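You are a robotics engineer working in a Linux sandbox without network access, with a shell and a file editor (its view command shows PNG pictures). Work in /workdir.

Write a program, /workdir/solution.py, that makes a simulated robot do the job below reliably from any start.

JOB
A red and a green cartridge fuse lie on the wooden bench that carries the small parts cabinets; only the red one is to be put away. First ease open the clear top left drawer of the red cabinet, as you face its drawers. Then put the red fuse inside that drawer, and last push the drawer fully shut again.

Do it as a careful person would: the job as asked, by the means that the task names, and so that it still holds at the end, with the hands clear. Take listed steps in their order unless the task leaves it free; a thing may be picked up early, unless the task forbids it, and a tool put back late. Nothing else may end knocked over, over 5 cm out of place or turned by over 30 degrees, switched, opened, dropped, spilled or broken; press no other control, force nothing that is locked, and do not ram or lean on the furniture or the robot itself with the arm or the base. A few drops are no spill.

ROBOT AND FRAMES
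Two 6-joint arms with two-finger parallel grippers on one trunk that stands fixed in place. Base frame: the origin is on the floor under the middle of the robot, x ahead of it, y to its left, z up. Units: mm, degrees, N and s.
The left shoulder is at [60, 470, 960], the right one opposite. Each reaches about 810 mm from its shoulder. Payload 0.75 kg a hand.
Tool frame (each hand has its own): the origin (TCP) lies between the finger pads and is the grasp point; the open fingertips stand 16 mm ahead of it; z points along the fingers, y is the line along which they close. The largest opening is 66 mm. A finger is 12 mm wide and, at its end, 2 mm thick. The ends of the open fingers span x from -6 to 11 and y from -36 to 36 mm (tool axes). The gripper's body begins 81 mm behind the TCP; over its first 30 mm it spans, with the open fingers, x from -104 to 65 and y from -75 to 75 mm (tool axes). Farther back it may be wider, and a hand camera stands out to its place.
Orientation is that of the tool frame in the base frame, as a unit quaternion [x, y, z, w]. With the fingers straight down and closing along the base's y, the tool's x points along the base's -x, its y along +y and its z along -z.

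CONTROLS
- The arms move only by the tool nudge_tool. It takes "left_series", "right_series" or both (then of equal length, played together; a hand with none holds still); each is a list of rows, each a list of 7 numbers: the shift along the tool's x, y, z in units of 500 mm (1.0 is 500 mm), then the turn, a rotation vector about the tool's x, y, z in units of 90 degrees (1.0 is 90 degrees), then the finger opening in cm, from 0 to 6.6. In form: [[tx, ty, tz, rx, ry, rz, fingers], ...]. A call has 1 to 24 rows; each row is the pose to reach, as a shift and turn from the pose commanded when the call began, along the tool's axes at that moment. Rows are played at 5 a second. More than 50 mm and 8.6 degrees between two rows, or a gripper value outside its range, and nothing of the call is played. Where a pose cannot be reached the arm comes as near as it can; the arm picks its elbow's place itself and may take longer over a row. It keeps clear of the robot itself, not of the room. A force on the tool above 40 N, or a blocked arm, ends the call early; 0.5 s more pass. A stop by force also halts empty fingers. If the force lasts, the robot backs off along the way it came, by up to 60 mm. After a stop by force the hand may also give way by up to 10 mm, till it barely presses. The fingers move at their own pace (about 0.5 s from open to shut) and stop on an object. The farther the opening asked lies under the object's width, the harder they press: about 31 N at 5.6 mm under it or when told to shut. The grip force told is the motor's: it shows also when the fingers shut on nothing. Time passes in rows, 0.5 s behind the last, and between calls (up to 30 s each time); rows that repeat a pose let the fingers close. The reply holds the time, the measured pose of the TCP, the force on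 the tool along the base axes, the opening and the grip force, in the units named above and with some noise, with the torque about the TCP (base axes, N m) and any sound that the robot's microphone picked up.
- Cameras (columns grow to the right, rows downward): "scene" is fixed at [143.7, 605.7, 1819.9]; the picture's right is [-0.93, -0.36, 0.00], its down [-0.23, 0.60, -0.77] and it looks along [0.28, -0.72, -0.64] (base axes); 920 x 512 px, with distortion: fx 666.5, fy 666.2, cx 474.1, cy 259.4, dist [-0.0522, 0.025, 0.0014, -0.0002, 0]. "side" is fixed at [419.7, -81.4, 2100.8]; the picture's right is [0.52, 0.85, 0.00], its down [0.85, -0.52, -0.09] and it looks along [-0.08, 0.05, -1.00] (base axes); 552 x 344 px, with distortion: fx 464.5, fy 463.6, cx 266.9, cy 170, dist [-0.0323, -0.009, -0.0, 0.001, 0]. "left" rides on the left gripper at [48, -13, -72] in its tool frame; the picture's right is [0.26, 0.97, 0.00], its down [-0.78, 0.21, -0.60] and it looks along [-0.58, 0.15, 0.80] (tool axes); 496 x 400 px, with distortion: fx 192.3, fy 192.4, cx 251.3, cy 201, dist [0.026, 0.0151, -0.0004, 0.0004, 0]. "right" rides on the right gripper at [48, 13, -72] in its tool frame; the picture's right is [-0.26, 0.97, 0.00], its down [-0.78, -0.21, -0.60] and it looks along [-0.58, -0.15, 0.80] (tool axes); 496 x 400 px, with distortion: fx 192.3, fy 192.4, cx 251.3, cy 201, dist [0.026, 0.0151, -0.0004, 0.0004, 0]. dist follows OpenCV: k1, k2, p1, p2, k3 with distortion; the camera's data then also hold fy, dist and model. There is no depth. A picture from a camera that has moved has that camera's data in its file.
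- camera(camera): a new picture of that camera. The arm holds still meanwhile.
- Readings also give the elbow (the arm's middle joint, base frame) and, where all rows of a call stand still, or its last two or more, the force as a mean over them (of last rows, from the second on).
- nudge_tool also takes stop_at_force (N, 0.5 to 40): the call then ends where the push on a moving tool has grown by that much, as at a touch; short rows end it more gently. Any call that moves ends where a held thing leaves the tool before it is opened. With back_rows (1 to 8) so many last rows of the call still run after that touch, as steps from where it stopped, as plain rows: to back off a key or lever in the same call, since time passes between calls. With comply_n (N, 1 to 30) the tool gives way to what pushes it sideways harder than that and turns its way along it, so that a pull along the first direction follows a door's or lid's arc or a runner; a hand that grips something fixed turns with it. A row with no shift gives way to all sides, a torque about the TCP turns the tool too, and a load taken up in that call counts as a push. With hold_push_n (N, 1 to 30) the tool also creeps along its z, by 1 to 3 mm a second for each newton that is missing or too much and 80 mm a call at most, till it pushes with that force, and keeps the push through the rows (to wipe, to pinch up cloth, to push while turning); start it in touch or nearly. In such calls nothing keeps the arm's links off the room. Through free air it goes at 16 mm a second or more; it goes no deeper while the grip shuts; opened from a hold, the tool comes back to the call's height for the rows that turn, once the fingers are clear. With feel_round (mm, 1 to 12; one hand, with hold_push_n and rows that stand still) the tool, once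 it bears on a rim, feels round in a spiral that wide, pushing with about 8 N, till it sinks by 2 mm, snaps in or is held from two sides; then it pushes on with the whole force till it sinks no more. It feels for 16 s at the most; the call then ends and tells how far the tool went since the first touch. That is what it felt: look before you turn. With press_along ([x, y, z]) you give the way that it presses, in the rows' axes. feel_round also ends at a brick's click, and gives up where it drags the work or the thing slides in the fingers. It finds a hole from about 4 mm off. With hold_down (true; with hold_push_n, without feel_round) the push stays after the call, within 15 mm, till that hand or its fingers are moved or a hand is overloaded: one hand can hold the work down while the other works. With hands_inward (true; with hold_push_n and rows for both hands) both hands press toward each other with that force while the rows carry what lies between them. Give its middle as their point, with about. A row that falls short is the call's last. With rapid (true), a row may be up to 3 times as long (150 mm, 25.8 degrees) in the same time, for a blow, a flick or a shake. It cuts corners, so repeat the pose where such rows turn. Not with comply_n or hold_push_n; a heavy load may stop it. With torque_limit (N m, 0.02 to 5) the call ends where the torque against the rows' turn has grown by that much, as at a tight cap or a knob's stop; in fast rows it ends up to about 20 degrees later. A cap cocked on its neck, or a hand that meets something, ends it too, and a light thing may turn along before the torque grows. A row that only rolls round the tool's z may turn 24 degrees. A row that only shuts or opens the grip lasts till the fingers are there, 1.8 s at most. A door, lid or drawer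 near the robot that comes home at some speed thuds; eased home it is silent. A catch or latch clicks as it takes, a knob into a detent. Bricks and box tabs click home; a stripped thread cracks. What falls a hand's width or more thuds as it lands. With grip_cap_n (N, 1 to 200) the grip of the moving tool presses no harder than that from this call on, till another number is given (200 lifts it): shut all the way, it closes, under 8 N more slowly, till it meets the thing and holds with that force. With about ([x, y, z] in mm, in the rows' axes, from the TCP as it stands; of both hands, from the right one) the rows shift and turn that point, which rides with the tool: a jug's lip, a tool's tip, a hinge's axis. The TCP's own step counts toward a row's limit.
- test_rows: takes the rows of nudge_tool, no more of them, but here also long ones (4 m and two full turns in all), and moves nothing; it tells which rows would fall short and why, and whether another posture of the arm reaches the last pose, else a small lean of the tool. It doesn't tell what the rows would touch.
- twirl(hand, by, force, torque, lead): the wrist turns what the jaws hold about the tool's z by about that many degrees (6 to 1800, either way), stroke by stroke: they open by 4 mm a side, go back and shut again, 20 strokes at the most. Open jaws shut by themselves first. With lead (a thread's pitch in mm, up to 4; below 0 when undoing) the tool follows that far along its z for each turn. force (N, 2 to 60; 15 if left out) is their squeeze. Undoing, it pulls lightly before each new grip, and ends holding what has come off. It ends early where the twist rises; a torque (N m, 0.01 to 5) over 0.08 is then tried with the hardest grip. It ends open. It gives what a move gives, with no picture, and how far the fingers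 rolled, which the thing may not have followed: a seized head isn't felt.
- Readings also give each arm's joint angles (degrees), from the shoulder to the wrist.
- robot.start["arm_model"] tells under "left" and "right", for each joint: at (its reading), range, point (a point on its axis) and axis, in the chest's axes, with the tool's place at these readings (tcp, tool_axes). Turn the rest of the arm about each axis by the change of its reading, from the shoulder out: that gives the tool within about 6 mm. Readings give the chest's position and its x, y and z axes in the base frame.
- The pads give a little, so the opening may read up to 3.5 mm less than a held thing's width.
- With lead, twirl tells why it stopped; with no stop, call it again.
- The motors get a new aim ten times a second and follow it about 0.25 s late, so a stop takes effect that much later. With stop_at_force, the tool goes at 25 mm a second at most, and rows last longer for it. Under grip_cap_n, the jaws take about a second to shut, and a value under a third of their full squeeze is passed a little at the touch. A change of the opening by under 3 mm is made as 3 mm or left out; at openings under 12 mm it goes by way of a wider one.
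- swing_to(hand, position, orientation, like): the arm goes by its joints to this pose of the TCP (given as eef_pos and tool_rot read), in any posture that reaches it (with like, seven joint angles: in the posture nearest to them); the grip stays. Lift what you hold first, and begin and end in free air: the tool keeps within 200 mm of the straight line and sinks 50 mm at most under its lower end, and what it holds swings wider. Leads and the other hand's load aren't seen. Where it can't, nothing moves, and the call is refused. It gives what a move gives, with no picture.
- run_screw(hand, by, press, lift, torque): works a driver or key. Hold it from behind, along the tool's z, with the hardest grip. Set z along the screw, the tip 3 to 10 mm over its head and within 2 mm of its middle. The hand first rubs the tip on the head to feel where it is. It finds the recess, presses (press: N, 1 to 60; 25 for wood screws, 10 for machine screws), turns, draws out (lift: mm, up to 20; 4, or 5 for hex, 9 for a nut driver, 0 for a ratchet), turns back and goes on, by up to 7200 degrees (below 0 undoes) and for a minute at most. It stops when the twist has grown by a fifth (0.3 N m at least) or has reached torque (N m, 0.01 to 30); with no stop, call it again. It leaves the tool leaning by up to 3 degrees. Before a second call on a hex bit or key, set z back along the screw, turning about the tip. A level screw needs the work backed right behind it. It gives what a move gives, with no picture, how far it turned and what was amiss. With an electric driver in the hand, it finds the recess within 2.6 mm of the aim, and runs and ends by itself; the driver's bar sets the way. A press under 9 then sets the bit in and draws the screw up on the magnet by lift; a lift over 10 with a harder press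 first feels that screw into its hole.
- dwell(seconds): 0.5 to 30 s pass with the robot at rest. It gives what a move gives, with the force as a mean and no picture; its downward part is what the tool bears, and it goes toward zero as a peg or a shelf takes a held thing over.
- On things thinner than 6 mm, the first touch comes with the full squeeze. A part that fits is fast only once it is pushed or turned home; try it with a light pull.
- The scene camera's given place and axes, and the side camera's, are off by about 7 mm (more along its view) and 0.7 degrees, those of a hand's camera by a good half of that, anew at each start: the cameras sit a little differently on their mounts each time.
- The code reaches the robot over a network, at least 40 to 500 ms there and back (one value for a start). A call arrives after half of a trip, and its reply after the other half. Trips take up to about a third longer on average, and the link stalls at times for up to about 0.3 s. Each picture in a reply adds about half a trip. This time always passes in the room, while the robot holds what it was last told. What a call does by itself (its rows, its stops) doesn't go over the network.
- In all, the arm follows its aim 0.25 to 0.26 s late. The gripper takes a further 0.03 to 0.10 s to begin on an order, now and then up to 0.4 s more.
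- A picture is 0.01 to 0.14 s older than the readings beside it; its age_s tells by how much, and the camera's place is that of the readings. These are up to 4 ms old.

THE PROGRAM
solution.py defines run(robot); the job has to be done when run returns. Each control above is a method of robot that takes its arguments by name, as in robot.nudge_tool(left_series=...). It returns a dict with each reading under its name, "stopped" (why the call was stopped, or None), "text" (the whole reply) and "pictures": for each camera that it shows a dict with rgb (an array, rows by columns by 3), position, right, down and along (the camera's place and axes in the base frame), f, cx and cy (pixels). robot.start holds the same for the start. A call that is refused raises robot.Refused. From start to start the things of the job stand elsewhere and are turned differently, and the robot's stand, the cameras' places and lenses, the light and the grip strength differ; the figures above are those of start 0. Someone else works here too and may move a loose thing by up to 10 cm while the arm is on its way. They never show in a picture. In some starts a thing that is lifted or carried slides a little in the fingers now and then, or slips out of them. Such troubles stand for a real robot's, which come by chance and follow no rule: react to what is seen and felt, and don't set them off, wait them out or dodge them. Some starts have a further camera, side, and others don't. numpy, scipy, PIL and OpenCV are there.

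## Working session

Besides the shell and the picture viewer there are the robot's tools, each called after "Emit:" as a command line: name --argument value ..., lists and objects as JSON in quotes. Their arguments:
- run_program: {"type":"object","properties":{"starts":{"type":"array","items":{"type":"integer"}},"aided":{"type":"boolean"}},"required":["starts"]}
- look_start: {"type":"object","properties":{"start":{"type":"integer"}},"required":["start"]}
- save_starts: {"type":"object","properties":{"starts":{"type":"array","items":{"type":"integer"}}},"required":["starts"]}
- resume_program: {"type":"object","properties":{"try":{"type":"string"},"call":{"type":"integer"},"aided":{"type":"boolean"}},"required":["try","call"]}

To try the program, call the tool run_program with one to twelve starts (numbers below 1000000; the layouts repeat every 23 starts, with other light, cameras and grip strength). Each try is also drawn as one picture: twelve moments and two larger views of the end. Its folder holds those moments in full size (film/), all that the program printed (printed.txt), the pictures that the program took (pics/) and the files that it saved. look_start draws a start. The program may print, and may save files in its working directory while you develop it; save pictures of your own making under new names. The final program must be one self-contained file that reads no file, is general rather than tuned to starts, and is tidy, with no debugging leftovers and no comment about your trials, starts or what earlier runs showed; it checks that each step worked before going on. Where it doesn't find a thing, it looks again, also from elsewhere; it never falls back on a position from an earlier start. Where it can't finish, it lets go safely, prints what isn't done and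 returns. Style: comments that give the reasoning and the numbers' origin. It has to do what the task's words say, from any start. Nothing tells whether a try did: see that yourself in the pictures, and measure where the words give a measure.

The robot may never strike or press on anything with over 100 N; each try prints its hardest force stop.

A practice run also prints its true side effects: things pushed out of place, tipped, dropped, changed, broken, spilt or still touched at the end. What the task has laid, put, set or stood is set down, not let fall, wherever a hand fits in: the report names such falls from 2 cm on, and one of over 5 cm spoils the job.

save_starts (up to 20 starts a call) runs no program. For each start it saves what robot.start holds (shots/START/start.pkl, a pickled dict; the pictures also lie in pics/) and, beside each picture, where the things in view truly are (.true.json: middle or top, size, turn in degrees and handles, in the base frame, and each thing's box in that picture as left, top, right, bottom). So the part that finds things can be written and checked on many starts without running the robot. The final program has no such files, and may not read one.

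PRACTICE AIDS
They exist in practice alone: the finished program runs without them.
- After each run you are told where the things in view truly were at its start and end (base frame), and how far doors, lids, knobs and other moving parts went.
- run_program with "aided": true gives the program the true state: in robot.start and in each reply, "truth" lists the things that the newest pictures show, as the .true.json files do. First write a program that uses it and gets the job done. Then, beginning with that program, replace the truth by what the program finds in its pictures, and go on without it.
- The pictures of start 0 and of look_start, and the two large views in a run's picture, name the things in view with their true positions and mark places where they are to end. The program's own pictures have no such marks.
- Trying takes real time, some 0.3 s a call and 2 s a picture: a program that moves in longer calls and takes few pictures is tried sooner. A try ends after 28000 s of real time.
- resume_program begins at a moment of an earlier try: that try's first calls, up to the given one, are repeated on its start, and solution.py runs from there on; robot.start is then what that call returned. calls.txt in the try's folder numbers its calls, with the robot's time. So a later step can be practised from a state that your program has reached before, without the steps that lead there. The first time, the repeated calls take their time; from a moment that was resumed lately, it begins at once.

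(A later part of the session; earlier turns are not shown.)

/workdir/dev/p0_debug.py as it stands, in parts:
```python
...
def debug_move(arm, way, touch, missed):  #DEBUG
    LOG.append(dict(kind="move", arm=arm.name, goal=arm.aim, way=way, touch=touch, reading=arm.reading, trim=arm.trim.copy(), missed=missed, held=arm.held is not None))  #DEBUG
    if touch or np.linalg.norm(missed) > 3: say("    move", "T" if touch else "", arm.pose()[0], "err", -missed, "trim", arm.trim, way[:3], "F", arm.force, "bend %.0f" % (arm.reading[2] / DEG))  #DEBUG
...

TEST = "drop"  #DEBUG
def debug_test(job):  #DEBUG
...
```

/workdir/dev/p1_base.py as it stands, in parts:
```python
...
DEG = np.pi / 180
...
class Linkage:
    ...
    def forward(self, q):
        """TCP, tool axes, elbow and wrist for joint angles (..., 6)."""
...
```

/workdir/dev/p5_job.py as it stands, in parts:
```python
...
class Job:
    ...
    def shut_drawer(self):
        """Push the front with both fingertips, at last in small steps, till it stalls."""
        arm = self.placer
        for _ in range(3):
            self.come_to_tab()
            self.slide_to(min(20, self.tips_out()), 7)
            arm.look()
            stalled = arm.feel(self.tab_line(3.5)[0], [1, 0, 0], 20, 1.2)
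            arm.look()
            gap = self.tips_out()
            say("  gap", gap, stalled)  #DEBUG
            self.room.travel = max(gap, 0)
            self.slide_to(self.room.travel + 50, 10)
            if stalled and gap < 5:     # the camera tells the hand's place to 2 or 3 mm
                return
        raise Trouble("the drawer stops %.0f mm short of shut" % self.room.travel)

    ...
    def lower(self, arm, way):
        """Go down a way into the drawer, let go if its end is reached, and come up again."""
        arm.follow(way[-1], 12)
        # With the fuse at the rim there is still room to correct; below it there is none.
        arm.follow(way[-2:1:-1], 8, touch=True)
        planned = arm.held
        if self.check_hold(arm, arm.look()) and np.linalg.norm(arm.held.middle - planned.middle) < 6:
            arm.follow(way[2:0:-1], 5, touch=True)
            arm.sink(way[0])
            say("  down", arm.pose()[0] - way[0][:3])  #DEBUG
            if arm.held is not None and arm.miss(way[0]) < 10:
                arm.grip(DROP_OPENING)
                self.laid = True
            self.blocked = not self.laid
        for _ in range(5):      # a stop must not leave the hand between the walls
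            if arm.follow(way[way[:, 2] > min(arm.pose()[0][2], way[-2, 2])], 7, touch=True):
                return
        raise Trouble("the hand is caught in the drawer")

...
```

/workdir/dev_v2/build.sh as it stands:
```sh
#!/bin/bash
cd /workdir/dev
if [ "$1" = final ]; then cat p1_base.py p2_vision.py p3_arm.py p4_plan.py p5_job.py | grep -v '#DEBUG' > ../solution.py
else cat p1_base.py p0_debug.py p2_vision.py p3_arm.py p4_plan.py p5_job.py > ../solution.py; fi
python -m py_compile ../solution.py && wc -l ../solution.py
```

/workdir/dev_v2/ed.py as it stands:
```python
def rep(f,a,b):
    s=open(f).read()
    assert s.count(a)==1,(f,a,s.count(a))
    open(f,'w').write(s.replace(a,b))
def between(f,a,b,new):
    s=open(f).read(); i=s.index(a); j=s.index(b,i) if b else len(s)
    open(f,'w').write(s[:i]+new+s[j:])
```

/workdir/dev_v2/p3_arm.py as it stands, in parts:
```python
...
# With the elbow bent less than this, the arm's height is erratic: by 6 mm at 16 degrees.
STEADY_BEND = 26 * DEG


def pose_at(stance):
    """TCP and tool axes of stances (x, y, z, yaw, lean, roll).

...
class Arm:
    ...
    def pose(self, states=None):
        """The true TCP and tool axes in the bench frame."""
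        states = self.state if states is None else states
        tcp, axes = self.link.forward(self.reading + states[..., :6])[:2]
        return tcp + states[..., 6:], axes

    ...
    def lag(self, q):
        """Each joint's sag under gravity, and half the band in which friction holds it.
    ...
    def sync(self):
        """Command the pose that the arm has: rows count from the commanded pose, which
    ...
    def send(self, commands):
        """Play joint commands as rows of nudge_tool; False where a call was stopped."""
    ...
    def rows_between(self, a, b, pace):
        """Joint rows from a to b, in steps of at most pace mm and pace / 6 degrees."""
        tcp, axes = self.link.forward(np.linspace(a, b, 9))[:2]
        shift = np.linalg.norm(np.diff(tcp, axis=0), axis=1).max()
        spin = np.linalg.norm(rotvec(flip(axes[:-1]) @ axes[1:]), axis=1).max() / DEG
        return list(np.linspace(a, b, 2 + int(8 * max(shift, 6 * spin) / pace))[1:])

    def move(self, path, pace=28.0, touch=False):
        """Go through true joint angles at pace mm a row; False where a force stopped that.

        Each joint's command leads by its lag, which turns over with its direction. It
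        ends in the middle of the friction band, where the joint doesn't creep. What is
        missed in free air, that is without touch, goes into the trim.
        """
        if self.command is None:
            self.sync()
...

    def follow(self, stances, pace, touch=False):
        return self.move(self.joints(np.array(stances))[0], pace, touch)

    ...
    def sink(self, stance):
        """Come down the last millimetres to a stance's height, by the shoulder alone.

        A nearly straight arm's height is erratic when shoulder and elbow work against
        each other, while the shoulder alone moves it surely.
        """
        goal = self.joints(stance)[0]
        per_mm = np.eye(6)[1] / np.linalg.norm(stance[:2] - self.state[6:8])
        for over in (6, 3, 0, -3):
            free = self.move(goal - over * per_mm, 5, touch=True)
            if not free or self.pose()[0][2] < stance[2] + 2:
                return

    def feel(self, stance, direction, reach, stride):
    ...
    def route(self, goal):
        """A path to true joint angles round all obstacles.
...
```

Emit:
run_program --starts '[7]'

```text
start 7: the program ran to its end; ended at 191 s after 76 calls; force stops 1, the hardest at 40 N; side effects: none; picture: runs/018_start7/film.png
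truly, at the start (base frame, mm): top left connector cabinet drawer middle [613.0, -5.0, 1108.0], slid to 0.0 (shut 0.0, open 125.0); cartridge fuse middle [394.0, 128.0, 870.0], turned 64.0 degrees; top left terminal cabinet drawer middle [613.0, 445.0, 1108.0], slid to 0.0 (shut 0.0, open 125.0); second left terminal cabinet drawer middle [613.0, 445.0, 1035.0], slid to 0.0 (shut 0.0, open 125.0); wire nut middle [595.0, 366.0, 1030.0], turned 5.0 degrees; top second terminal cabinet drawer middle [613.0, 348.0, 1108.0], slid to 0.0 (shut 0.0, open 125.0); second second terminal cabinet drawer middle [613.0, 348.0, 1035.0], slid to 0.0 (shut 0.0, open 125.0); top right connector cabinet drawer middle [613.0, -296.0, 1108.0], slid to 0.0 (shut 0.0, open 125.0); third left terminal cabinet drawer middle [613.0, 445.0, 962.0], slid to 0.0 (shut 0.0, open 125.0); second right connector cabinet drawer middle [613.0, -296.0, 1035.0], slid to 0.0 (shut 0.0, open 125.0); top third terminal cabinet drawer middle [613.0, 251.0, 1108.0], slid to 0.0 (shut 0.0, open 125.0); third second terminal cabinet drawer middle [613.0, 348.0, 962.0], slid to 0.0 (shut 0.0, open 125.0); second third terminal cabinet drawer middle [613.0, 251.0, 1035.0], slid to 0.0 (shut 0.0, open 125.0); cartridge fuse middle [499.0, 270.0, 870.0], turned -180.0 degrees; third right connector cabinet drawer middle [613.0, -296.0, 962.0], slid to 0.0 (shut 0.0, open 125.0); bottom left terminal cabinet drawer middle [613.0, 445.0, 889.0], slid to 0.0 (shut 0.0, open 125.0)
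truly, at the end (base frame, mm): top left connector cabinet drawer middle [613.0, -5.0, 1108.0], slid to 0.0 (shut 0.0, open 125.0); cartridge fuse middle [394.0, 128.0, 870.0], turned 64.0 degrees; top second connector cabinet drawer middle [613.0, -102.0, 1108.0], slid to 0.0 (shut 0.0, open 125.0); top third connector cabinet drawer middle [613.0, -199.0, 1108.0], slid to 0.0 (shut 0.0, open 125.0); second second connector cabinet drawer middle [613.0, -102.0, 1035.0], slid to 0.0 (shut 0.0, open 125.0); second left connector cabinet drawer middle [613.0, -5.0, 1035.0], slid to 0.0 (shut 0.0, open 125.0); second third connector cabinet drawer middle [613.0, -199.0, 1035.0], slid to 0.0 (shut 0.0, open 125.0); top right connector cabinet drawer middle [613.0, -296.0, 1108.0], slid to 0.0 (shut 0.0, open 125.0); third second connector cabinet drawer middle [613.0, -102.0, 962.0], slid to 0.0 (shut 0.0, open 125.0); third left connector cabinet drawer middle [613.0, -5.0, 962.0], slid to 0.0 (shut 0.0, open 125.0); third third connector cabinet drawer middle [613.0, -199.0, 962.0], slid to 0.0 (shut 0.0, open 125.0); shop rag middle [698.0, -152.0, 1161.0], its own corners [[805.0, -34.0, 1161.0], [587.0, -44.0, 1162.0], [596.0, -264.0, 1161.0], [813.0, -254.0, 1162.0]], 100% lying open; second right connector cabinet drawer middle [613.0, -296.0, 1035.0], slid to 0.0 (shut 0.0, open 125.0); top right terminal cabinet drawer middle [613.0, 154.0, 1108.0], slid to 0.0 (shut 0.0, open 125.0); second right terminal cabinet drawer middle [613.0, 154.0, 1035.0], slid to 0.0 (shut 0.0, open 125.0); bottom second connector cabinet drawer middle [613.0, -102.0, 889.0], slid to 0.0 (shut 0.0, open 125.0)
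truly, parts that move: top left connector cabinet drawer slides from 0 (shut) to 125 (open) mm: 0 at the start, 0 to 0 on the way, 0 at the end; top left terminal cabinet drawer slides from 0 (shut) to 125 (open) mm: 0 at the start, 0 to 0 on the way, 0 at the end; second left terminal cabinet drawer slides from 0 (shut) to 125 (open) mm: 0 at the start, 0 to 0 on the way, 0 at the end; top second terminal cabinet drawer slides from 0 (shut) to 125 (open) mm: 0 at the start, 0 to 0 on the way, 0 at the end; second second terminal cabinet drawer slides from 0 (shut) to 125 (open) mm: 0 at the start, 0 to 0 on the way, 0 at the end; top right connector cabinet drawer slides from 0 (shut) to 125 (open) mm: 0 at the start, 0 to 0 on the way, 0 at the end; third left terminal cabinet drawer slides from 0 (shut) to 125 (open) mm: 0 at the start, 0 to 0 on the way, 0 at the end; second right connector cabinet drawer slides from 0 (shut) to 125 (open) mm: 0 at the start, 0 to 0 on the way, 0 at the end
S [-38.8  20.5] bend 26  +1+1:    9/10  -1-1:    4/ 8  +1-1:  -14/14  -1+1:   33/33  +1+1:  -22/22  -1-1:    5/ 8  +1-1:  -27/27  -1+1:   36/36
bend 22  +1+1:   -5/ 7  -1-1:   -1/ 7  +1-1:   11/11  -1+1:   36/36  +1+1:  -10/11  -1-1:   -1/ 7  +1-1:  -35/35  -1+1:   -5/ 8
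bend 18  +1+1:    7/ 9  -1-1:   33/33  +1-1:  -33/33  -1+1:   36/37  +1+1:    9/10  -1-1:   -5/ 8  +1-1:  -33/33  -1+1:   22/23
bend 15  +1+1:  -13/13  -1-1:    9/11  +1-1:  -26/27  -1+1:   36/37  +1+1:  -25/25  -1-1:  -10/11  +1-1:  -34/34  -1+1:   19/20
elbow held 18  +1+1:  -33/33 b17.0  -1+1:S -35/35 b20.9  +1+1:   -6/ 7 b19.6  -1+1:    2/ 7 b18.0
elbow held 18  +1-1:  -15/16 b18.7  -1-1:   29/30 b18.5  +1-1:  -35/35 b17.8  -1-1:   32/33 b16.9
305.80987557631295 299.9736821789539 199.70746105241037
```

```bash
cd /workdir/dev; cat > e18.py <<'EOF'
from ed import *
rep('p3_arm.py','''STEADY_BEND = 26 * DEG
''','''STEADY_BEND = 26 * DEG
# Under this bend the joints' friction alone reads as up to 37 N along the arm, so that
# with some noise it passes the limit of 40 N in free air.
SHAKY_BEND = 35 * DEG
''')
between('p3_arm.py','    def move(self, path','    def follow(self','''    def commands_along(self, goals, pace):
        """Joint commands that bring the readings through goals, at pace mm a row.

        Each joint's command leads by its lag, which turns over with its direction. It
        ends in the middle of the friction band, where the joint doesn't creep.
        """
        rows = [self.command]
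        for goal in goals:
            way = np.sign(goal - self.aim) * (np.abs(goal - self.aim) > self.STILL)
            self.way = way  #DEBUG
            for row in self.rows_between(self.aim, goal, pace):
                sag, half = self.lag(row)
                rows.append(row - sag + way * half)
            self.aim = np.where(way == 0, self.aim, goal)
        stride = rows[-1] - rows[-2] if len(rows) > 2 else 0
        rows[-1:] = [rows[-1] - share * stride for share in (0.45, 0.15, 0, 0, 0)]     # eases in
        rows.append(self.aim - sag)
        return np.array([row for a, b in zip(rows, rows[1:]) for row in self.rows_between(a, b, 40)])

    def move(self, path, pace=28.0, touch=False):
        """Go through true joint angles; False where something stopped that.

        What is missed in free air, that is without touch, goes into the trim.
        """
        if self.command is None:
            self.sync()
        goals = np.atleast_2d(path) - self.state[:6]
        goals[:, 2] = np.maximum(goals[:, 2], 8 * DEG)      # never quite stretched
        end = self.link.forward(goals[-1])[0]
        while True:
            loaded, before = self.held is not None, self.link.forward(self.reading)[0]
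            if self.send(self.commands_along(goals, pace)):
                break
            # The way is still good where the fuse has slipped out, or where a nearly
            # straight arm was stopped while it made headway.
            headway = np.linalg.norm(end - before) - np.linalg.norm(end - self.link.forward(self.reading)[0])
            if not (loaded and self.held is None or self.reading[2] < SHAKY_BEND and headway > 1.5):
                return False
            goals = goals[np.abs(goals - self.reading).max(1).argmin():]
        missed = self.link.forward(self.aim)[0] - self.link.forward(self.reading)[0]
        debug_move(self, self.way, touch, missed)  #DEBUG
        if not touch and self.aim[2] > STEADY_BEND:
            self.trim = np.clip(self.trim + 0.35 * missed, -5, 5)
        return True

''')
rep('p3_arm.py','''            free = self.move(goal - over * per_mm, 5, touch=True)
            if not free or self.pose()[0][2] < stance[2] + 2:
                return
''','''            self.move(goal - over * per_mm, 5, touch=True)
            if self.pose()[0][2] < stance[2] + 2:
                return
''')
rep('p3_arm.py','''        for _ in range(3):
            if self.move(self.route(goal)):''','''        for _ in range(5):
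            if self.move(self.route(goal)):''')
rep('p5_job.py','''        for _ in range(5):      # a stop must''','''        for _ in range(10):     # a stop must''')
rep('p0_debug.py','TEST = "drop"','TEST = None')
EOF
python3 e18.py; ./build.sh; python3 - <<'EOF'
exec(open('common.py').read())
print([s for s in range(300,400) if s%23 in (7,9)])
EOF
```

```text
1612 ../solution.py
[306, 308, 329, 331, 352, 354, 375, 377, 398]
```

Emit:
run_program --starts '[306,308,329,331,309,321]'

```text
start 306: the program ran to its end; ended at 173 s after 75 calls; force stops 5, the hardest at 40 N; side effects: none; picture: runs/019_start306/film.png
truly, at the start (base frame, mm): top left connector cabinet drawer middle [613.0, -5.0, 1108.0], slid to 0.0 (shut 0.0, open 125.0); cartridge fuse middle [394.0, 128.0, 870.0], turned 64.0 degrees; top left terminal cabinet drawer middle [613.0, 445.0, 1108.0], slid to 0.0 (shut 0.0, open 125.0); second left terminal cabinet drawer middle [613.0, 445.0, 1035.0], slid to 0.0 (shut 0.0, open 125.0); wire nut middle [595.0, 366.0, 1030.0], turned 5.0 degrees; top second terminal cabinet drawer middle [613.0, 348.0, 1108.0], slid to 0.0 (shut 0.0, open 125.0); second second terminal cabinet drawer middle [613.0, 348.0, 1035.0], slid to 0.0 (shut 0.0, open 125.0); top right connector cabinet drawer middle [613.0, -296.0, 1108.0], slid to 0.0 (shut 0.0, open 125.0); wire nut middle [612.0, 331.0, 1030.0], turned -2.0 degrees; third left terminal cabinet drawer middle [613.0, 445.0, 962.0], slid to 0.0 (shut 0.0, open 125.0); second right connector cabinet drawer middle [613.0, -296.0, 1035.0], slid to 0.0 (shut 0.0, open 125.0); top third terminal cabinet drawer middle [613.0, 251.0, 1108.0], slid to 0.0 (shut 0.0, open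 125.0); third second terminal cabinet drawer middle [613.0, 348.0, 962.0], slid to 0.0 (shut 0.0, open 125.0); second third terminal cabinet drawer middle [613.0, 251.0, 1035.0], slid to 0.0 (shut 0.0, open 125.0); cartridge fuse middle [499.0, 270.0, 870.0], turned -180.0 degrees; third right connector cabinet drawer middle [613.0, -296.0, 962.0], slid to 0.0 (shut 0.0, open 125.0)
truly, at the end (base frame, mm): top left connector cabinet drawer middle [613.0, -5.0, 1108.0], slid to -0.0 (shut 0.0, open 125.0); cartridge fuse middle [615.0, -1.0, 1101.0], turned 8.0 degrees; top left terminal cabinet drawer middle [613.0, 445.0, 1108.0], slid to 0.0 (shut 0.0, open 125.0); second left terminal cabinet drawer middle [613.0, 445.0, 1035.0], slid to 0.0 (shut 0.0, open 125.0); wire nut middle [595.0, 366.0, 1030.0], turned 5.0 degrees; top second terminal cabinet drawer middle [613.0, 348.0, 1108.0], slid to 0.0 (shut 0.0, open 125.0); top right connector cabinet drawer middle [613.0, -296.0, 1108.0], slid to 0.0 (shut 0.0, open 125.0); second second terminal cabinet drawer middle [613.0, 348.0, 1035.0], slid to 0.0 (shut 0.0, open 125.0); wire nut middle [612.0, 331.0, 1030.0], turned -2.0 degrees; third left terminal cabinet drawer middle [613.0, 445.0, 962.0], slid to 0.0 (shut 0.0, open 125.0); second right connector cabinet drawer middle [613.0, -296.0, 1035.0], slid to 0.0 (shut 0.0, open 125.0); top third terminal cabinet drawer middle [613.0, 251.0, 1108.0], slid to 0.0 (shut 0.0, open 125.0); third second terminal cabinet drawer middle [613.0, 348.0, 962.0], slid to 0.0 (shut 0.0, open 125.0); second third terminal cabinet drawer middle [613.0, 251.0, 1035.0], slid to 0.0 (shut 0.0, open 125.0); cartridge fuse middle [499.0, 270.0, 870.0], turned -180.0 degrees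; third right connector cabinet drawer middle [613.0, -296.0, 962.0], slid to 0.0 (shut 0.0, open 125.0)
truly, parts that move: top left connector cabinet drawer slides from 0 (shut) to 125 (open) mm: 0 at the start, 0 to 124.8 on the way, -0 at the end; top left terminal cabinet drawer slides from 0 (shut) to 125 (open) mm: 0 at the start, 0 to 0 on the way, 0 at the end; second left terminal cabinet drawer slides from 0 (shut) to 125 (open) mm: 0 at the start, 0 to 0 on the way, 0 at the end; top second terminal cabinet drawer slides from 0 (shut) to 125 (open) mm: 0 at the start, 0 to 0 on the way, 0 at the end; second second terminal cabinet drawer slides from 0 (shut) to 125 (open) mm: 0 at the start, 0 to 0 on the way, 0 at the end; top right connector cabinet drawer slides from 0 (shut) to 125 (open) mm: 0 at the start, 0 to 0 on the way, 0 at the end; third left terminal cabinet drawer slides from 0 (shut) to 125 (open) mm: 0 at the start, 0 to 0 on the way, 0 at the end; second right connector cabinet drawer slides from 0 (shut) to 125 (open) mm: 0 at the start, 0 to 0 on the way, 0 at the end
  STOPPED stopped in row 6 (right hand): the force on the tool passed its limit at 40 N (the readings are from after the stop); the commanded pose is now the measured one [-54.   4.  -2.]
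  STOPPED stopped in row 1 (right hand): the force on the tool passed its limit at 40 N (the readings are from after the stop); the commanded pose is now the measured one [-54.   7.  -1.]
  STOPPED stopped in row 4 (right hand): the force on the tool passed its limit at 40 N (the readings are from after the stop); the commanded pose is now the measured one [-56.   7.   3.]
  STOPPED stopped in row 6 (right hand): the force on the tool passed its limit at 40 N (the readings are from after the stop); the commanded pose is now the measured one [-57.   4.  24.]

start 308: the program ran to its end; ended at 155 s after 72 calls; force stops 0; side effects: none; picture: runs/019_start308/film.png
truly, at the start (base frame, mm): top left connector cabinet drawer middle [613.0, -5.0, 1108.0], slid to 0.0 (shut 0.0, open 125.0); cartridge fuse middle [415.0, -6.0, 870.0], turned -22.0 degrees; top left terminal cabinet drawer middle [613.0, 445.0, 1108.0], slid to 0.0 (shut 0.0, open 125.0); second left terminal cabinet drawer middle [613.0, 445.0, 1035.0], slid to 0.0 (shut 0.0, open 125.0); top second terminal cabinet drawer middle [613.0, 348.0, 1108.0], slid to 0.0 (shut 0.0, open 125.0); wire nut middle [595.0, 366.0, 1030.0], turned 5.0 degrees; wire nut middle [601.0, -313.0, 1103.0], turned 2.0 degrees; second second terminal cabinet drawer middle [613.0, 348.0, 1035.0], slid to 0.0 (shut 0.0, open 125.0); wire nut middle [597.0, -313.0, 1030.0], turned -4.0 degrees; top right connector cabinet drawer middle [613.0, -296.0, 1108.0], slid to 0.0 (shut 0.0, open 125.0); wire nut middle [612.0, 331.0, 1030.0], turned -2.0 degrees; third left terminal cabinet drawer middle [613.0, 445.0, 962.0], slid to 0.0 (shut 0.0, open 125.0); second right connector cabinet drawer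 middle [613.0, -296.0, 1035.0], slid to 0.0 (shut 0.0, open 125.0); top third terminal cabinet drawer middle [613.0, 251.0, 1108.0], slid to 0.0 (shut 0.0, open 125.0); wire nut middle [601.0, 331.0, 957.0], turned 1.0 degrees; third second terminal cabinet drawer middle [613.0, 348.0, 962.0], slid to 0.0 (shut 0.0, open 125.0)
truly, at the end (base frame, mm): top left connector cabinet drawer middle [613.0, -5.0, 1108.0], slid to -0.0 (shut 0.0, open 125.0); cartridge fuse middle [613.0, -10.0, 1101.0], turned -21.0 degrees; top left terminal cabinet drawer middle [613.0, 445.0, 1108.0], slid to 0.0 (shut 0.0, open 125.0); second left terminal cabinet drawer middle [613.0, 445.0, 1035.0], slid to 0.0 (shut 0.0, open 125.0); top second terminal cabinet drawer middle [613.0, 348.0, 1108.0], slid to 0.0 (shut 0.0, open 125.0); second second terminal cabinet drawer middle [613.0, 348.0, 1035.0], slid to 0.0 (shut 0.0, open 125.0); top right connector cabinet drawer middle [613.0, -296.0, 1108.0], slid to 0.0 (shut 0.0, open 125.0); third left terminal cabinet drawer middle [613.0, 445.0, 962.0], slid to 0.0 (shut 0.0, open 125.0); second right connector cabinet drawer middle [613.0, -296.0, 1035.0], slid to 0.0 (shut 0.0, open 125.0); top third terminal cabinet drawer middle [613.0, 251.0, 1108.0], slid to 0.0 (shut 0.0, open 125.0); third second terminal cabinet drawer middle [613.0, 348.0, 962.0], slid to 0.0 (shut 0.0, open 125.0); second third terminal cabinet drawer middle [613.0, 251.0, 1035.0], slid to 0.0 (shut 0.0, open 125.0); third right connector cabinet drawer middle [613.0, -296.0, 962.0], slid to 0.0 (shut 0.0, open 125.0); bottom left terminal cabinet drawer middle [613.0, 445.0, 889.0], slid to 0.0 (shut 0.0, open 125.0); top third connector cabinet drawer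 middle [613.0, -199.0, 1108.0], slid to 0.0 (shut 0.0, open 125.0); third third terminal cabinet drawer middle [613.0, 251.0, 962.0], slid to 0.0 (shut 0.0, open 125.0)
truly, parts that move: top left connector cabinet drawer slides from 0 (shut) to 125 (open) mm: 0 at the start, 0 to 124.2 on the way, -0 at the end; top left terminal cabinet drawer slides from 0 (shut) to 125 (open) mm: 0 at the start, 0 to 0 on the way, 0 at the end; second left terminal cabinet drawer slides from 0 (shut) to 125 (open) mm: 0 at the start, 0 to 0 on the way, 0 at the end; top second terminal cabinet drawer slides from 0 (shut) to 125 (open) mm: 0 at the start, 0 to 0 on the way, 0 at the end; second second terminal cabinet drawer slides from 0 (shut) to 125 (open) mm: 0 at the start, 0 to 0 on the way, 0 at the end; top right connector cabinet drawer slides from 0 (shut) to 125 (open) mm: 0 at the start, 0 to 0 on the way, 0 at the end; third left terminal cabinet drawer slides from 0 (shut) to 125 (open) mm: 0 at the start, 0 to 0 on the way, 0 at the end; second right connector cabinet drawer slides from 0 (shut) to 125 (open) mm: 0 at the start, 0 to 0 on the way, 0 at the end

start 329: the program ran to its end; ended at 147 s after 68 calls; force stops 2, the hardest at 40 N; side effects: none; picture: runs/019_start329/film.png
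truly, at the start (base frame, mm): top left connector cabinet drawer middle [613.0, -5.0, 1108.0], slid to 0.0 (shut 0.0, open 125.0); cartridge fuse middle [394.0, 128.0, 870.0], turned 64.0 degrees; top left terminal cabinet drawer middle [613.0, 445.0, 1108.0], slid to 0.0 (shut 0.0, open 125.0); second left terminal cabinet drawer middle [613.0, 445.0, 1035.0], slid to 0.0 (shut 0.0, open 125.0); wire nut middle [595.0, 366.0, 1030.0], turned 5.0 degrees; top second terminal cabinet drawer middle [613.0, 348.0, 1108.0], slid to 0.0 (shut 0.0, open 125.0); second second terminal cabinet drawer middle [613.0, 348.0, 1035.0], slid to 0.0 (shut 0.0, open 125.0); top right connector cabinet drawer middle [613.0, -296.0, 1108.0], slid to 0.0 (shut 0.0, open 125.0); wire nut middle [603.0, -278.0, 1103.0], turned 3.0 degrees; third left terminal cabinet drawer middle [613.0, 445.0, 962.0], slid to 0.0 (shut 0.0, open 125.0); second right connector cabinet drawer middle [613.0, -296.0, 1035.0], slid to 0.0 (shut 0.0, open 125.0); top third terminal cabinet drawer middle [613.0, 251.0, 1108.0], slid to 0.0 (shut 0.0, open 125.0); wire nut middle [612.0, 366.0, 957.0], turned 4.0 degrees; third second terminal cabinet drawer middle [613.0, 348.0, 962.0], slid to 0.0 (shut 0.0, open 125.0); second third terminal cabinet drawer middle [613.0, 251.0, 1035.0], slid to 0.0 (shut 0.0, open 125.0); cartridge fuse middle [499.0, 270.0, 870.0], turned -180.0 degrees
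truly, at the end (base frame, mm): top left connector cabinet drawer middle [613.0, -5.0, 1108.0], slid to -0.0 (shut 0.0, open 125.0); cartridge fuse middle [613.0, -15.0, 1101.0], turned -14.0 degrees; top left terminal cabinet drawer middle [613.0, 445.0, 1108.0], slid to 0.0 (shut 0.0, open 125.0); second left terminal cabinet drawer middle [613.0, 445.0, 1035.0], slid to 0.0 (shut 0.0, open 125.0); top second terminal cabinet drawer middle [613.0, 348.0, 1108.0], slid to 0.0 (shut 0.0, open 125.0); second second terminal cabinet drawer middle [613.0, 348.0, 1035.0], slid to 0.0 (shut 0.0, open 125.0); top right connector cabinet drawer middle [613.0, -296.0, 1108.0], slid to 0.0 (shut 0.0, open 125.0); wire nut middle [603.0, -278.0, 1103.0], turned 3.0 degrees; third left terminal cabinet drawer middle [613.0, 445.0, 962.0], slid to 0.0 (shut 0.0, open 125.0); second right connector cabinet drawer middle [613.0, -296.0, 1035.0], slid to 0.0 (shut 0.0, open 125.0); top third terminal cabinet drawer middle [613.0, 251.0, 1108.0], slid to 0.0 (shut 0.0, open 125.0); third second terminal cabinet drawer middle [613.0, 348.0, 962.0], slid to 0.0 (shut 0.0, open 125.0); second third terminal cabinet drawer middle [613.0, 251.0, 1035.0], slid to 0.0 (shut 0.0, open 125.0); cartridge fuse middle [499.0, 270.0, 870.0], turned -180.0 degrees; third right connector cabinet drawer middle [613.0, -296.0, 962.0], slid to 0.0 (shut 0.0, open 125.0); bottom left terminal cabinet drawer middle [613.0, 445.0, 889.0], slid to 0.0 (shut 0.0, open 125.0)
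truly, parts that move: top left connector cabinet drawer slides from 0 (shut) to 125 (open) mm: 0 at the start, 0 to 124.8 on the way, -0 at the end; top left terminal cabinet drawer slides from 0 (shut) to 125 (open) mm: 0 at the start, 0 to 0 on the way, 0 at the end; second left terminal cabinet drawer slides from 0 (shut) to 125 (open) mm: 0 at the start, 0 to 0 on the way, 0 at the end; top second terminal cabinet drawer slides from 0 (shut) to 125 (open) mm: 0 at the start, 0 to 0 on the way, 0 at the end; second second terminal cabinet drawer slides from 0 (shut) to 125 (open) mm: 0 at the start, 0 to 0 on the way, 0 at the end; top right connector cabinet drawer slides from 0 (shut) to 125 (open) mm: 0 at the start, 0 to 0 on the way, 0 at the end; third left terminal cabinet drawer slides from 0 (shut) to 125 (open) mm: 0 at the start, 0 to 0 on the way, 0 at the end; second right connector cabinet drawer slides from 0 (shut) to 125 (open) mm: 0 at the start, 0 to 0 on the way, 0 at the end
  STOPPED stopped in row 1 (left hand): the force on the tool passed its limit at 40 N (the readings are from after the stop); the commanded pose is now the measured one [-54. -10.  -4.]
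  STOPPED stopped in row 4 (left hand): the force on the tool passed its limit at 40 N (the readings are from after the stop); the commanded pose is now the measured one [-19.  -2.   1.]

start 331: the program ran to its end; ended at 159 s after 66 calls; force stops 0; side effects: none; picture: runs/019_start331/film.png
truly, at the start (base frame, mm): top left connector cabinet drawer middle [613.0, -5.0, 1108.0], slid to 0.0 (shut 0.0, open 125.0); cartridge fuse middle [415.0, -6.0, 870.0], turned -22.0 degrees; top left terminal cabinet drawer middle [613.0, 445.0, 1108.0], slid to 0.0 (shut 0.0, open 125.0); second left terminal cabinet drawer middle [613.0, 445.0, 1035.0], slid to 0.0 (shut 0.0, open 125.0); top second terminal cabinet drawer middle [613.0, 348.0, 1108.0], slid to 0.0 (shut 0.0, open 125.0); wire nut middle [595.0, 366.0, 1030.0], turned 5.0 degrees; wire nut middle [601.0, -313.0, 1103.0], turned 2.0 degrees; second second terminal cabinet drawer middle [613.0, 348.0, 1035.0], slid to 0.0 (shut 0.0, open 125.0); wire nut middle [597.0, -313.0, 1030.0], turned -4.0 degrees; top right connector cabinet drawer middle [613.0, -296.0, 1108.0], slid to 0.0 (shut 0.0, open 125.0); wire nut middle [612.0, 331.0, 1030.0], turned -2.0 degrees; third left terminal cabinet drawer middle [613.0, 445.0, 962.0], slid to 0.0 (shut 0.0, open 125.0); second right connector cabinet drawer middle [613.0, -296.0, 1035.0], slid to 0.0 (shut 0.0, open 125.0); top third terminal cabinet drawer middle [613.0, 251.0, 1108.0], slid to 0.0 (shut 0.0, open 125.0); wire nut middle [601.0, 331.0, 957.0], turned 1.0 degrees; third second terminal cabinet drawer middle [613.0, 348.0, 962.0], slid to 0.0 (shut 0.0, open 125.0)
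truly, at the end (base frame, mm): top left connector cabinet drawer middle [613.0, -5.0, 1108.0], slid to -0.0 (shut 0.0, open 125.0); cartridge fuse middle [611.0, -18.0, 1101.0], turned -19.0 degrees; top left connector cabinet drawer inside top [615.0, -5.0, 1091.0], turned -90.0 degrees; top left terminal cabinet drawer middle [613.0, 445.0, 1108.0], slid to 0.0 (shut 0.0, open 125.0); second left terminal cabinet drawer middle [613.0, 445.0, 1035.0], slid to 0.0 (shut 0.0, open 125.0); top second terminal cabinet drawer middle [613.0, 348.0, 1108.0], slid to 0.0 (shut 0.0, open 125.0); second second terminal cabinet drawer middle [613.0, 348.0, 1035.0], slid to 0.0 (shut 0.0, open 125.0); top right connector cabinet drawer middle [613.0, -296.0, 1108.0], slid to 0.0 (shut 0.0, open 125.0); third left terminal cabinet drawer middle [613.0, 445.0, 962.0], slid to 0.0 (shut 0.0, open 125.0); second right connector cabinet drawer middle [613.0, -296.0, 1035.0], slid to 0.0 (shut 0.0, open 125.0); top third terminal cabinet drawer middle [613.0, 251.0, 1108.0], slid to 0.0 (shut 0.0, open 125.0); third second terminal cabinet drawer middle [613.0, 348.0, 962.0], slid to 0.0 (shut 0.0, open 125.0); second third terminal cabinet drawer middle [613.0, 251.0, 1035.0], slid to 0.0 (shut 0.0, open 125.0); third right connector cabinet drawer middle [613.0, -296.0, 962.0], slid to 0.0 (shut 0.0, open 125.0); bottom left terminal cabinet drawer middle [613.0, 445.0, 889.0], slid to 0.0 (shut 0.0, open 125.0); top third connector cabinet drawer middle [613.0, -199.0, 1108.0], slid to 0.0 (shut 0.0, open 125.0)
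truly, parts that move: top left connector cabinet drawer slides from 0 (shut) to 125 (open) mm: 0 at the start, 0 to 123.8 on the way, -0 at the end; top left terminal cabinet drawer slides from 0 (shut) to 125 (open) mm: 0 at the start, 0 to 0 on the way, 0 at the end; second left terminal cabinet drawer slides from 0 (shut) to 125 (open) mm: 0 at the start, 0 to 0 on the way, 0 at the end; top second terminal cabinet drawer slides from 0 (shut) to 125 (open) mm: 0 at the start, 0 to 0 on the way, 0 at the end; second second terminal cabinet drawer slides from 0 (shut) to 125 (open) mm: 0 at the start, 0 to 0 on the way, 0 at the end; top right connector cabinet drawer slides from 0 (shut) to 125 (open) mm: 0 at the start, 0 to 0 on the way, 0 at the end; third left terminal cabinet drawer slides from 0 (shut) to 125 (open) mm: 0 at the start, 0 to 0 on the way, 0 at the end; second right connector cabinet drawer slides from 0 (shut) to 125 (open) mm: 0 at the start, 0 to 0 on the way, 0 at the end

start 309: the program ran to its end; ended at 189 s after 75 calls; force stops 0; side effects: none; picture: runs/019_start309/film.png
truly, at the start (base frame, mm): top left connector cabinet drawer middle [563.0, -5.0, 1108.0], slid to 0.0 (shut 0.0, open 125.0); cartridge fuse middle [373.0, 25.0, 870.0], turned 70.0 degrees; top left terminal cabinet drawer middle [563.0, 445.0, 1108.0], slid to 0.0 (shut 0.0, open 125.0); second left terminal cabinet drawer middle [563.0, 445.0, 1035.0], slid to 0.0 (shut 0.0, open 125.0); top second terminal cabinet drawer middle [563.0, 348.0, 1108.0], slid to 0.0 (shut 0.0, open 125.0); wire nut middle [545.0, 366.0, 1030.0], turned 5.0 degrees; second second terminal cabinet drawer middle [563.0, 348.0, 1035.0], slid to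 0.0 (shut 0.0, open 125.0); top right connector cabinet drawer middle [563.0, -296.0, 1108.0], slid to 0.0 (shut 0.0, open 125.0); third left terminal cabinet drawer middle [563.0, 445.0, 962.0], slid to 0.0 (shut 0.0, open 125.0); second right connector cabinet drawer middle [563.0, -296.0, 1035.0], slid to 0.0 (shut 0.0, open 125.0); top third terminal cabinet drawer middle [563.0, 251.0, 1108.0], slid to 0.0 (shut 0.0, open 125.0); third second terminal cabinet drawer middle [563.0, 348.0, 962.0], slid to 0.0 (shut 0.0, open 125.0); second third terminal cabinet drawer middle [563.0, 251.0, 1035.0], slid to 0.0 (shut 0.0, open 125.0); third right connector cabinet drawer middle [563.0, -296.0, 962.0], slid to 0.0 (shut 0.0, open 125.0); bottom left terminal cabinet drawer middle [563.0, 445.0, 889.0], slid to 0.0 (shut 0.0, open 125.0); top third connector cabinet drawer middle [563.0, -199.0, 1108.0], slid to 0.0 (shut 0.0, open 125.0)
truly, at the end (base frame, mm): top left connector cabinet drawer middle [563.0, -5.0, 1108.0], slid to -0.0 (shut 0.0, open 125.0); cartridge fuse middle [588.0, -17.0, 1101.0], turned 6.0 degrees; top left terminal cabinet drawer middle [563.0, 445.0, 1108.0], slid to 0.0 (shut 0.0, open 125.0); second left terminal cabinet drawer middle [563.0, 445.0, 1035.0], slid to 0.0 (shut 0.0, open 125.0); top second terminal cabinet drawer middle [563.0, 348.0, 1108.0], slid to 0.0 (shut 0.0, open 125.0); wire nut middle [545.0, 366.0, 1030.0], turned 5.0 degrees; second second terminal cabinet drawer middle [563.0, 348.0, 1035.0], slid to 0.0 (shut 0.0, open 125.0); top right connector cabinet drawer middle [563.0, -296.0, 1108.0], slid to 0.0 (shut 0.0, open 125.0); third left terminal cabinet drawer middle [563.0, 445.0, 962.0], slid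 to 0.0 (shut 0.0, open 125.0); second right connector cabinet drawer middle [563.0, -296.0, 1035.0], slid to 0.0 (shut 0.0, open 125.0); top third terminal cabinet drawer middle [563.0, 251.0, 1108.0], slid to 0.0 (shut 0.0, open 125.0); third second terminal cabinet drawer middle [563.0, 348.0, 962.0], slid to 0.0 (shut 0.0, open 125.0); second third terminal cabinet drawer middle [563.0, 251.0, 1035.0], slid to 0.0 (shut 0.0, open 125.0); third right connector cabinet drawer middle [563.0, -296.0, 962.0], slid to 0.0 (shut 0.0, open 125.0); bottom left terminal cabinet drawer middle [563.0, 445.0, 889.0], slid to 0.0 (shut 0.0, open 125.0); top third connector cabinet drawer middle [563.0, -199.0, 1108.0], slid to 0.0 (shut 0.0, open 125.0)
truly, parts that move: top left connector cabinet drawer slides from 0 (shut) to 125 (open) mm: 0 at the start, 0 to 122.9 on the way, -0 at the end; top left terminal cabinet drawer slides from 0 (shut) to 125 (open) mm: 0 at the start, 0 to 0 on the way, 0 at the end; second left terminal cabinet drawer slides from 0 (shut) to 125 (open) mm: 0 at the start, 0 to 0 on the way, 0 at the end; top second terminal cabinet drawer slides from 0 (shut) to 125 (open) mm: 0 at the start, 0 to 0 on the way, 0 at the end; second second terminal cabinet drawer slides from 0 (shut) to 125 (open) mm: 0 at the start, 0 to 0 on the way, 0 at the end; top right connector cabinet drawer slides from 0 (shut) to 125 (open) mm: 0 at the start, 0 to 0 on the way, 0 at the end; third left terminal cabinet drawer slides from 0 (shut) to 125 (open) mm: 0 at the start, 0 to 0 on the way, 0 at the end; second right connector cabinet drawer slides from 0 (shut) to 125 (open) mm: 0 at the start, 0 to 0 on the way, 0 at the end

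start 321: the program ran to its end; ended at 218 s after 91 calls; force stops 0; side effects: none; picture: runs/019_start321/film.png
truly, at the start (base frame, mm): top left connector cabinet drawer middle [613.0, -55.0, 1108.0], slid to 0.0 (shut 0.0, open 125.0); cartridge fuse middle [496.0, 50.0, 870.0], turned 56.0 degrees; wire nut middle [601.0, -363.0, 1103.0], turned 2.0 degrees; top left terminal cabinet drawer middle [613.0, 395.0, 1108.0], slid to 0.0 (shut 0.0, open 125.0); wire nut middle [603.0, -328.0, 1103.0], turned 3.0 degrees; top right connector cabinet drawer middle [613.0, -346.0, 1108.0], slid to 0.0 (shut 0.0, open 125.0); wire nut middle [597.0, -363.0, 1030.0], turned -4.0 degrees; second left terminal cabinet drawer middle [613.0, 395.0, 1035.0], slid to 0.0 (shut 0.0, open 125.0); second right connector cabinet drawer middle [613.0, -346.0, 1035.0], slid to 0.0 (shut 0.0, open 125.0); top second terminal cabinet drawer middle [613.0, 298.0, 1108.0], slid to 0.0 (shut 0.0, open 125.0); wire nut middle [610.0, -329.0, 1030.0], turned -5.0 degrees; third left terminal cabinet drawer middle [613.0, 395.0, 962.0], slid to 0.0 (shut 0.0, open 125.0); second second terminal cabinet drawer middle [613.0, 298.0, 1035.0], slid to 0.0 (shut 0.0, open 125.0); top third connector cabinet drawer middle [613.0, -249.0, 1108.0], slid to 0.0 (shut 0.0, open 125.0); third right connector cabinet drawer middle [613.0, -346.0, 962.0], slid to 0.0 (shut 0.0, open 125.0); second third connector cabinet drawer middle [613.0, -249.0, 1035.0], slid to 0.0 (shut 0.0, open 125.0)
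truly, at the end (base frame, mm): top left connector cabinet drawer middle [613.0, -55.0, 1108.0], slid to -0.0 (shut 0.0, open 125.0); cartridge fuse middle [605.0, -45.0, 1101.0], turned 6.0 degrees; top left terminal cabinet drawer middle [613.0, 395.0, 1108.0], slid to 0.0 (shut 0.0, open 125.0); top right connector cabinet drawer middle [613.0, -346.0, 1108.0], slid to 0.0 (shut 0.0, open 125.0); second left terminal cabinet drawer middle [613.0, 395.0, 1035.0], slid to 0.0 (shut 0.0, open 125.0); second right connector cabinet drawer middle [613.0, -346.0, 1035.0], slid to 0.0 (shut 0.0, open 125.0); top second terminal cabinet drawer middle [613.0, 298.0, 1108.0], slid to 0.0 (shut 0.0, open 125.0); third left terminal cabinet drawer middle [613.0, 395.0, 962.0], slid to 0.0 (shut 0.0, open 125.0); second second terminal cabinet drawer middle [613.0, 298.0, 1035.0], slid to 0.0 (shut 0.0, open 125.0); top third connector cabinet drawer middle [613.0, -249.0, 1108.0], slid to 0.0 (shut 0.0, open 125.0); third right connector cabinet drawer middle [613.0, -346.0, 962.0], slid to 0.0 (shut 0.0, open 125.0); second third connector cabinet drawer middle [613.0, -249.0, 1035.0], slid to 0.0 (shut 0.0, open 125.0); third second terminal cabinet drawer middle [613.0, 298.0, 962.0], slid to 0.0 (shut 0.0, open 125.0); top third terminal cabinet drawer middle [613.0, 201.0, 1108.0], slid to 0.0 (shut 0.0, open 125.0); bottom left terminal cabinet drawer middle [613.0, 395.0, 889.0], slid to 0.0 (shut 0.0, open 125.0); cartridge fuse middle [440.0, 187.0, 870.0], turned -180.0 degrees
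truly, parts that move: top left connector cabinet drawer slides from 0 (shut) to 125 (open) mm: 0 at the start, 0 to 120.5 on the way, -0 at the end; top left terminal cabinet drawer slides from 0 (shut) to 125 (open) mm: 0 at the start, 0 to 0 on the way, 0 at the end; top right connector cabinet drawer slides from 0 (shut) to 125 (open) mm: 0 at the start, 0 to 0 on the way, 0 at the end; second left terminal cabinet drawer slides from 0 (shut) to 125 (open) mm: 0 at the start, 0 to 0 on the way, 0 at the end; second right connector cabinet drawer slides from 0 (shut) to 125 (open) mm: 0 at the start, 0 to 0 on the way, 0 at the end; top second terminal cabinet drawer slides from 0 (shut) to 125 (open) mm: 0 at the start, 0 to 0 on the way, 0 at the end; third left terminal cabinet drawer slides from 0 (shut) to 125 (open) mm: 0 at the start, 0 to 0 on the way, 0 at the end; second second terminal cabinet drawer slides from 0 (shut) to 125 (open) mm: 0 at the start, 0 to 0 on the way, 0 at the end
```

```bash
cd /workdir/runs; for s in 306 309; do echo "### $s"; sed 's/array//g; s/ green .*//; s/ off .*//; s/the force on the tool passed its limit a//; s/ trim \[[^]]*\]//; s/  */ /g' 019_start$s/debug.txt | cut -c1-150 | sed -n '/= pick .* True/,/== shut/p' | tail -26; done
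```

```text
### 306
 move T [-152. 136.5 -249.4] err [0.1 0.8 6.6] [0. 1. 1.] F [5.4 8.7 1.4] bend 40
 gripped 16.6 [1.2 0.2 4.5]
 look 5 right None at [-159.8 116.5 -201.1] jump [0. 0. 0.] [0. 0. 0.]
 hold 16.2 (([-7. , -0.8, 4.6]), ([44.6, 0.6, 35.4])) [(1.0, 0.91, True)]
 drawer plan right [-51.2 7.6 0.4] [ 7.2 49.8 7.7] cost 201 gap 0.2 strain 1.2 fall 14.2
 route 1 gaps 44 19 19 bend 27 dq [ -0.3 -11. -21.3 -49.2 21.5 -295.9] minx -175
 look 6 right 38 at [-60.8 6.5 81.5] jump [ 3.8 -1.1 2.4] [-0.1 -0.3 0.4]
 hold 15.5 (([-4.9, 0.2, 6.9]), ([42.7, 0.3, 37.8])) [(0.66, 0.71, True)]
 drawer plan right [-55.1 5.2 0.9] [ 7.8 51. 2.7] cost 211 gap 0.2 strain 1.3 fall 14.8
 move [-66.9 6.9 71.2] err [ 1.5 -0. -7.6] [1. 1. 1.] F [12.7 22.7 10.4] bend 25
 move T [-60.7 7.8 26.1] err [-0.2 -0. -0.8] [-1. 1. -1.] F [ 1.8 3.4 -1.8] bend 22
 look 7 right 52 at [-61.1 5.5 25.6] jump [ 1.2 -0.7 0.3] [0.2 0.5 0. ]
 hold 15.5 None [(0.51, 0.75, True)]
 move T [-54.4 6. 15.6] err [-0.4 -0.3 1.7] [-1. 1. -1.] F [-1.5 -2.9 -3.1] bend 21
 move T [-56.4 2.5 9.1] err [-0.4 -1.4 2.3] [-1. 1. -1.] F [ 9.3 18.5 10. ] bend 17
 move T [-55.8 1.1 13.2] err [-0.3 -3.6 9.2] [0. 1. 0.] F [-5.6 -8.5 -3.6] bend 16
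 STOPPED stopped in row 6 (right hand): the force on the tool passed its limit [-54.3 3.8 -2. ] [-5. -9.2 -4.9] [ 59.3 -37.7 18.4 -40.2 75. -133.8]
 move T [-52.4 4.8 -2.1] err [ 2.8 -0.4 -2.8] [ 1. 1. -1.] F [ 7. 11.4 5.6] bend 18
 down [ 2.7 -0.4 -3. ]
 STOPPED stopped in row 1 (right hand): the force on the tool passed its limit [-53.8 6.6 -0.7] [-13.7 -23.2 -14.1] [ 59.5 -37.8 19. -40.9 73.8 -133.5
 STOPPED stopped in row 4 (right hand): the force on the tool passed its limit [-56.4 6.5 3. ] [-10.8 -18.3 -10.8] [ 59.7 -38.8 20.2 -40.9 73.3 -132.9
 STOPPED stopped in row 6 (right hand): the force on the tool passed its limit [-57. 4.3 23.8] [-12.9 -22.9 -11.9] [ 60.1 -40.5 20.9 -43.4 71.9 -131.8
 move T [-68.4 7.3 77.2] err [-0. 0.3 -1.6] [ 1. -1. 1.] F [2.3 3.2 0. ] bend 26
 look 8 right 32 at [-69.9 6. 75.5] jump [ 0.1 0.1 -1.2] [-0. 0.3 0.1]
 in drawer (([-51.1, 2.5, -23.2]), 8) [(0.8, 0.81, True)]
== shut_drawer
### 309
 look 4 right None at [-124.9 23.1 -215.8] jump [0. 0. 0.] [0. 0. 0.]
 fuse (([-119.9, 29.9, -253. ]), 71, 0.97)
 grasp [-118.9 33. -249.1] [70.8 37.4 -0.2] 6
 move T [-119.9 32.7 -246.3] err [-0.7 0.6 -0. ] [ 1. 1. -1.] F [ 1.1 2.8 -1.1] bend 76
 move T [-118.8 34.3 -246.4] err [-0.3 1.5 2.7] [ 0. 1. -1.] F [-0.1 1.9 -0.8] bend 76
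 move T [-119.1 34.3 -246.6] err [-0.6 1.5 4.5] [0. 1. 1.] F [-3.5 -4.4 -1.9] bend 76
 gripped 16.6 [0.3 1.2 2.8]
 look 5 right None at [-127.6 16.6 -195.8] jump [0. 0. 0.] [0. 0. 0.]
 hold 16.6 (([-7.1, -0.2, 3.6]), ([45.1, 0.5, 34.8])) [(0.99, 0.91, True)]
 drawer plan right [-48.4 7.9 -6.8] [ 8.8 44.4 0.4] cost 40 gap 3.2 strain 0.0 fall 7.6
 route 1 gaps 26 16 16 bend 25 dq [ 8.8 5.7 -53.1 -58.7 41.2 -282.1] minx -145
 look 6 right 35 at [-58.1 10.7 70.3] jump [1.9 1.6 0.7] [1.1 0.7 1.1]
 hold 16.6 (([-7.2, 0.4, 3. ]), ([42.4, 1. , 38.1])) [(0.76, 0.99, True)]
 drawer plan right [-49.4 6.9 -6.6] [ 7.5 44.4 0.7] cost 43 gap 3.3 strain 0.0 fall 8.2
 move T [-57.5 7.5 19.4] err [-0.7 0.8 -0. ] [-1. 1. -1.] F [-1.8 -4.9 -5.3] bend 24
 look 7 right 32 at [-59.5 7.9 16.8] jump [ 0.7 -1.4 -1.4] [-0. -0.3 0.1]
 hold 16.6 (([-7.1, 0.2, 2.9]), ([43.1, 0.8, 37.3])) [(0.71, 0.9, True)]
 move T [-52.7 7.3 5.6] err [-0.2 -0.5 -0.5] [-1. 1. 1.] F [ -6.4 -13. -10.2] bend 22
 move T [-49.8 5. -0.1] err [ 0.3 -0.5 0.6] [-1. 1. -1.] F [ -6.8 -14.7 -11.3] bend 20
 move T [-49.7 5.8 -4.2] err [ 0.1 -0.4 -0.5] [0. 1. 0.] F [ -4.7 -10.6 -9.6] bend 21
 move T [-48.9 5.8 -5.7] err [ 0.5 -1.1 0.9] [0. 1. 0.] F [ -5.3 -11. -8.5] bend 20
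 down [ 0.5 -1.1 0.9]
 move T [-63.3 4.7 77.1] err [-0.9 -1.4 5.7] [ 1. -1. -1.] F [1.5 2.3 1.9] bend 23
 look 8 right 36 at [-66.9 6.4 76.8] jump [-0.5 0.5 0.7] [0.4 0.1 0.1]
 in drawer (([-53.3, 8.2, -25.1]), -173) [(0.86, 0.43, True)]
== shut_drawer
```

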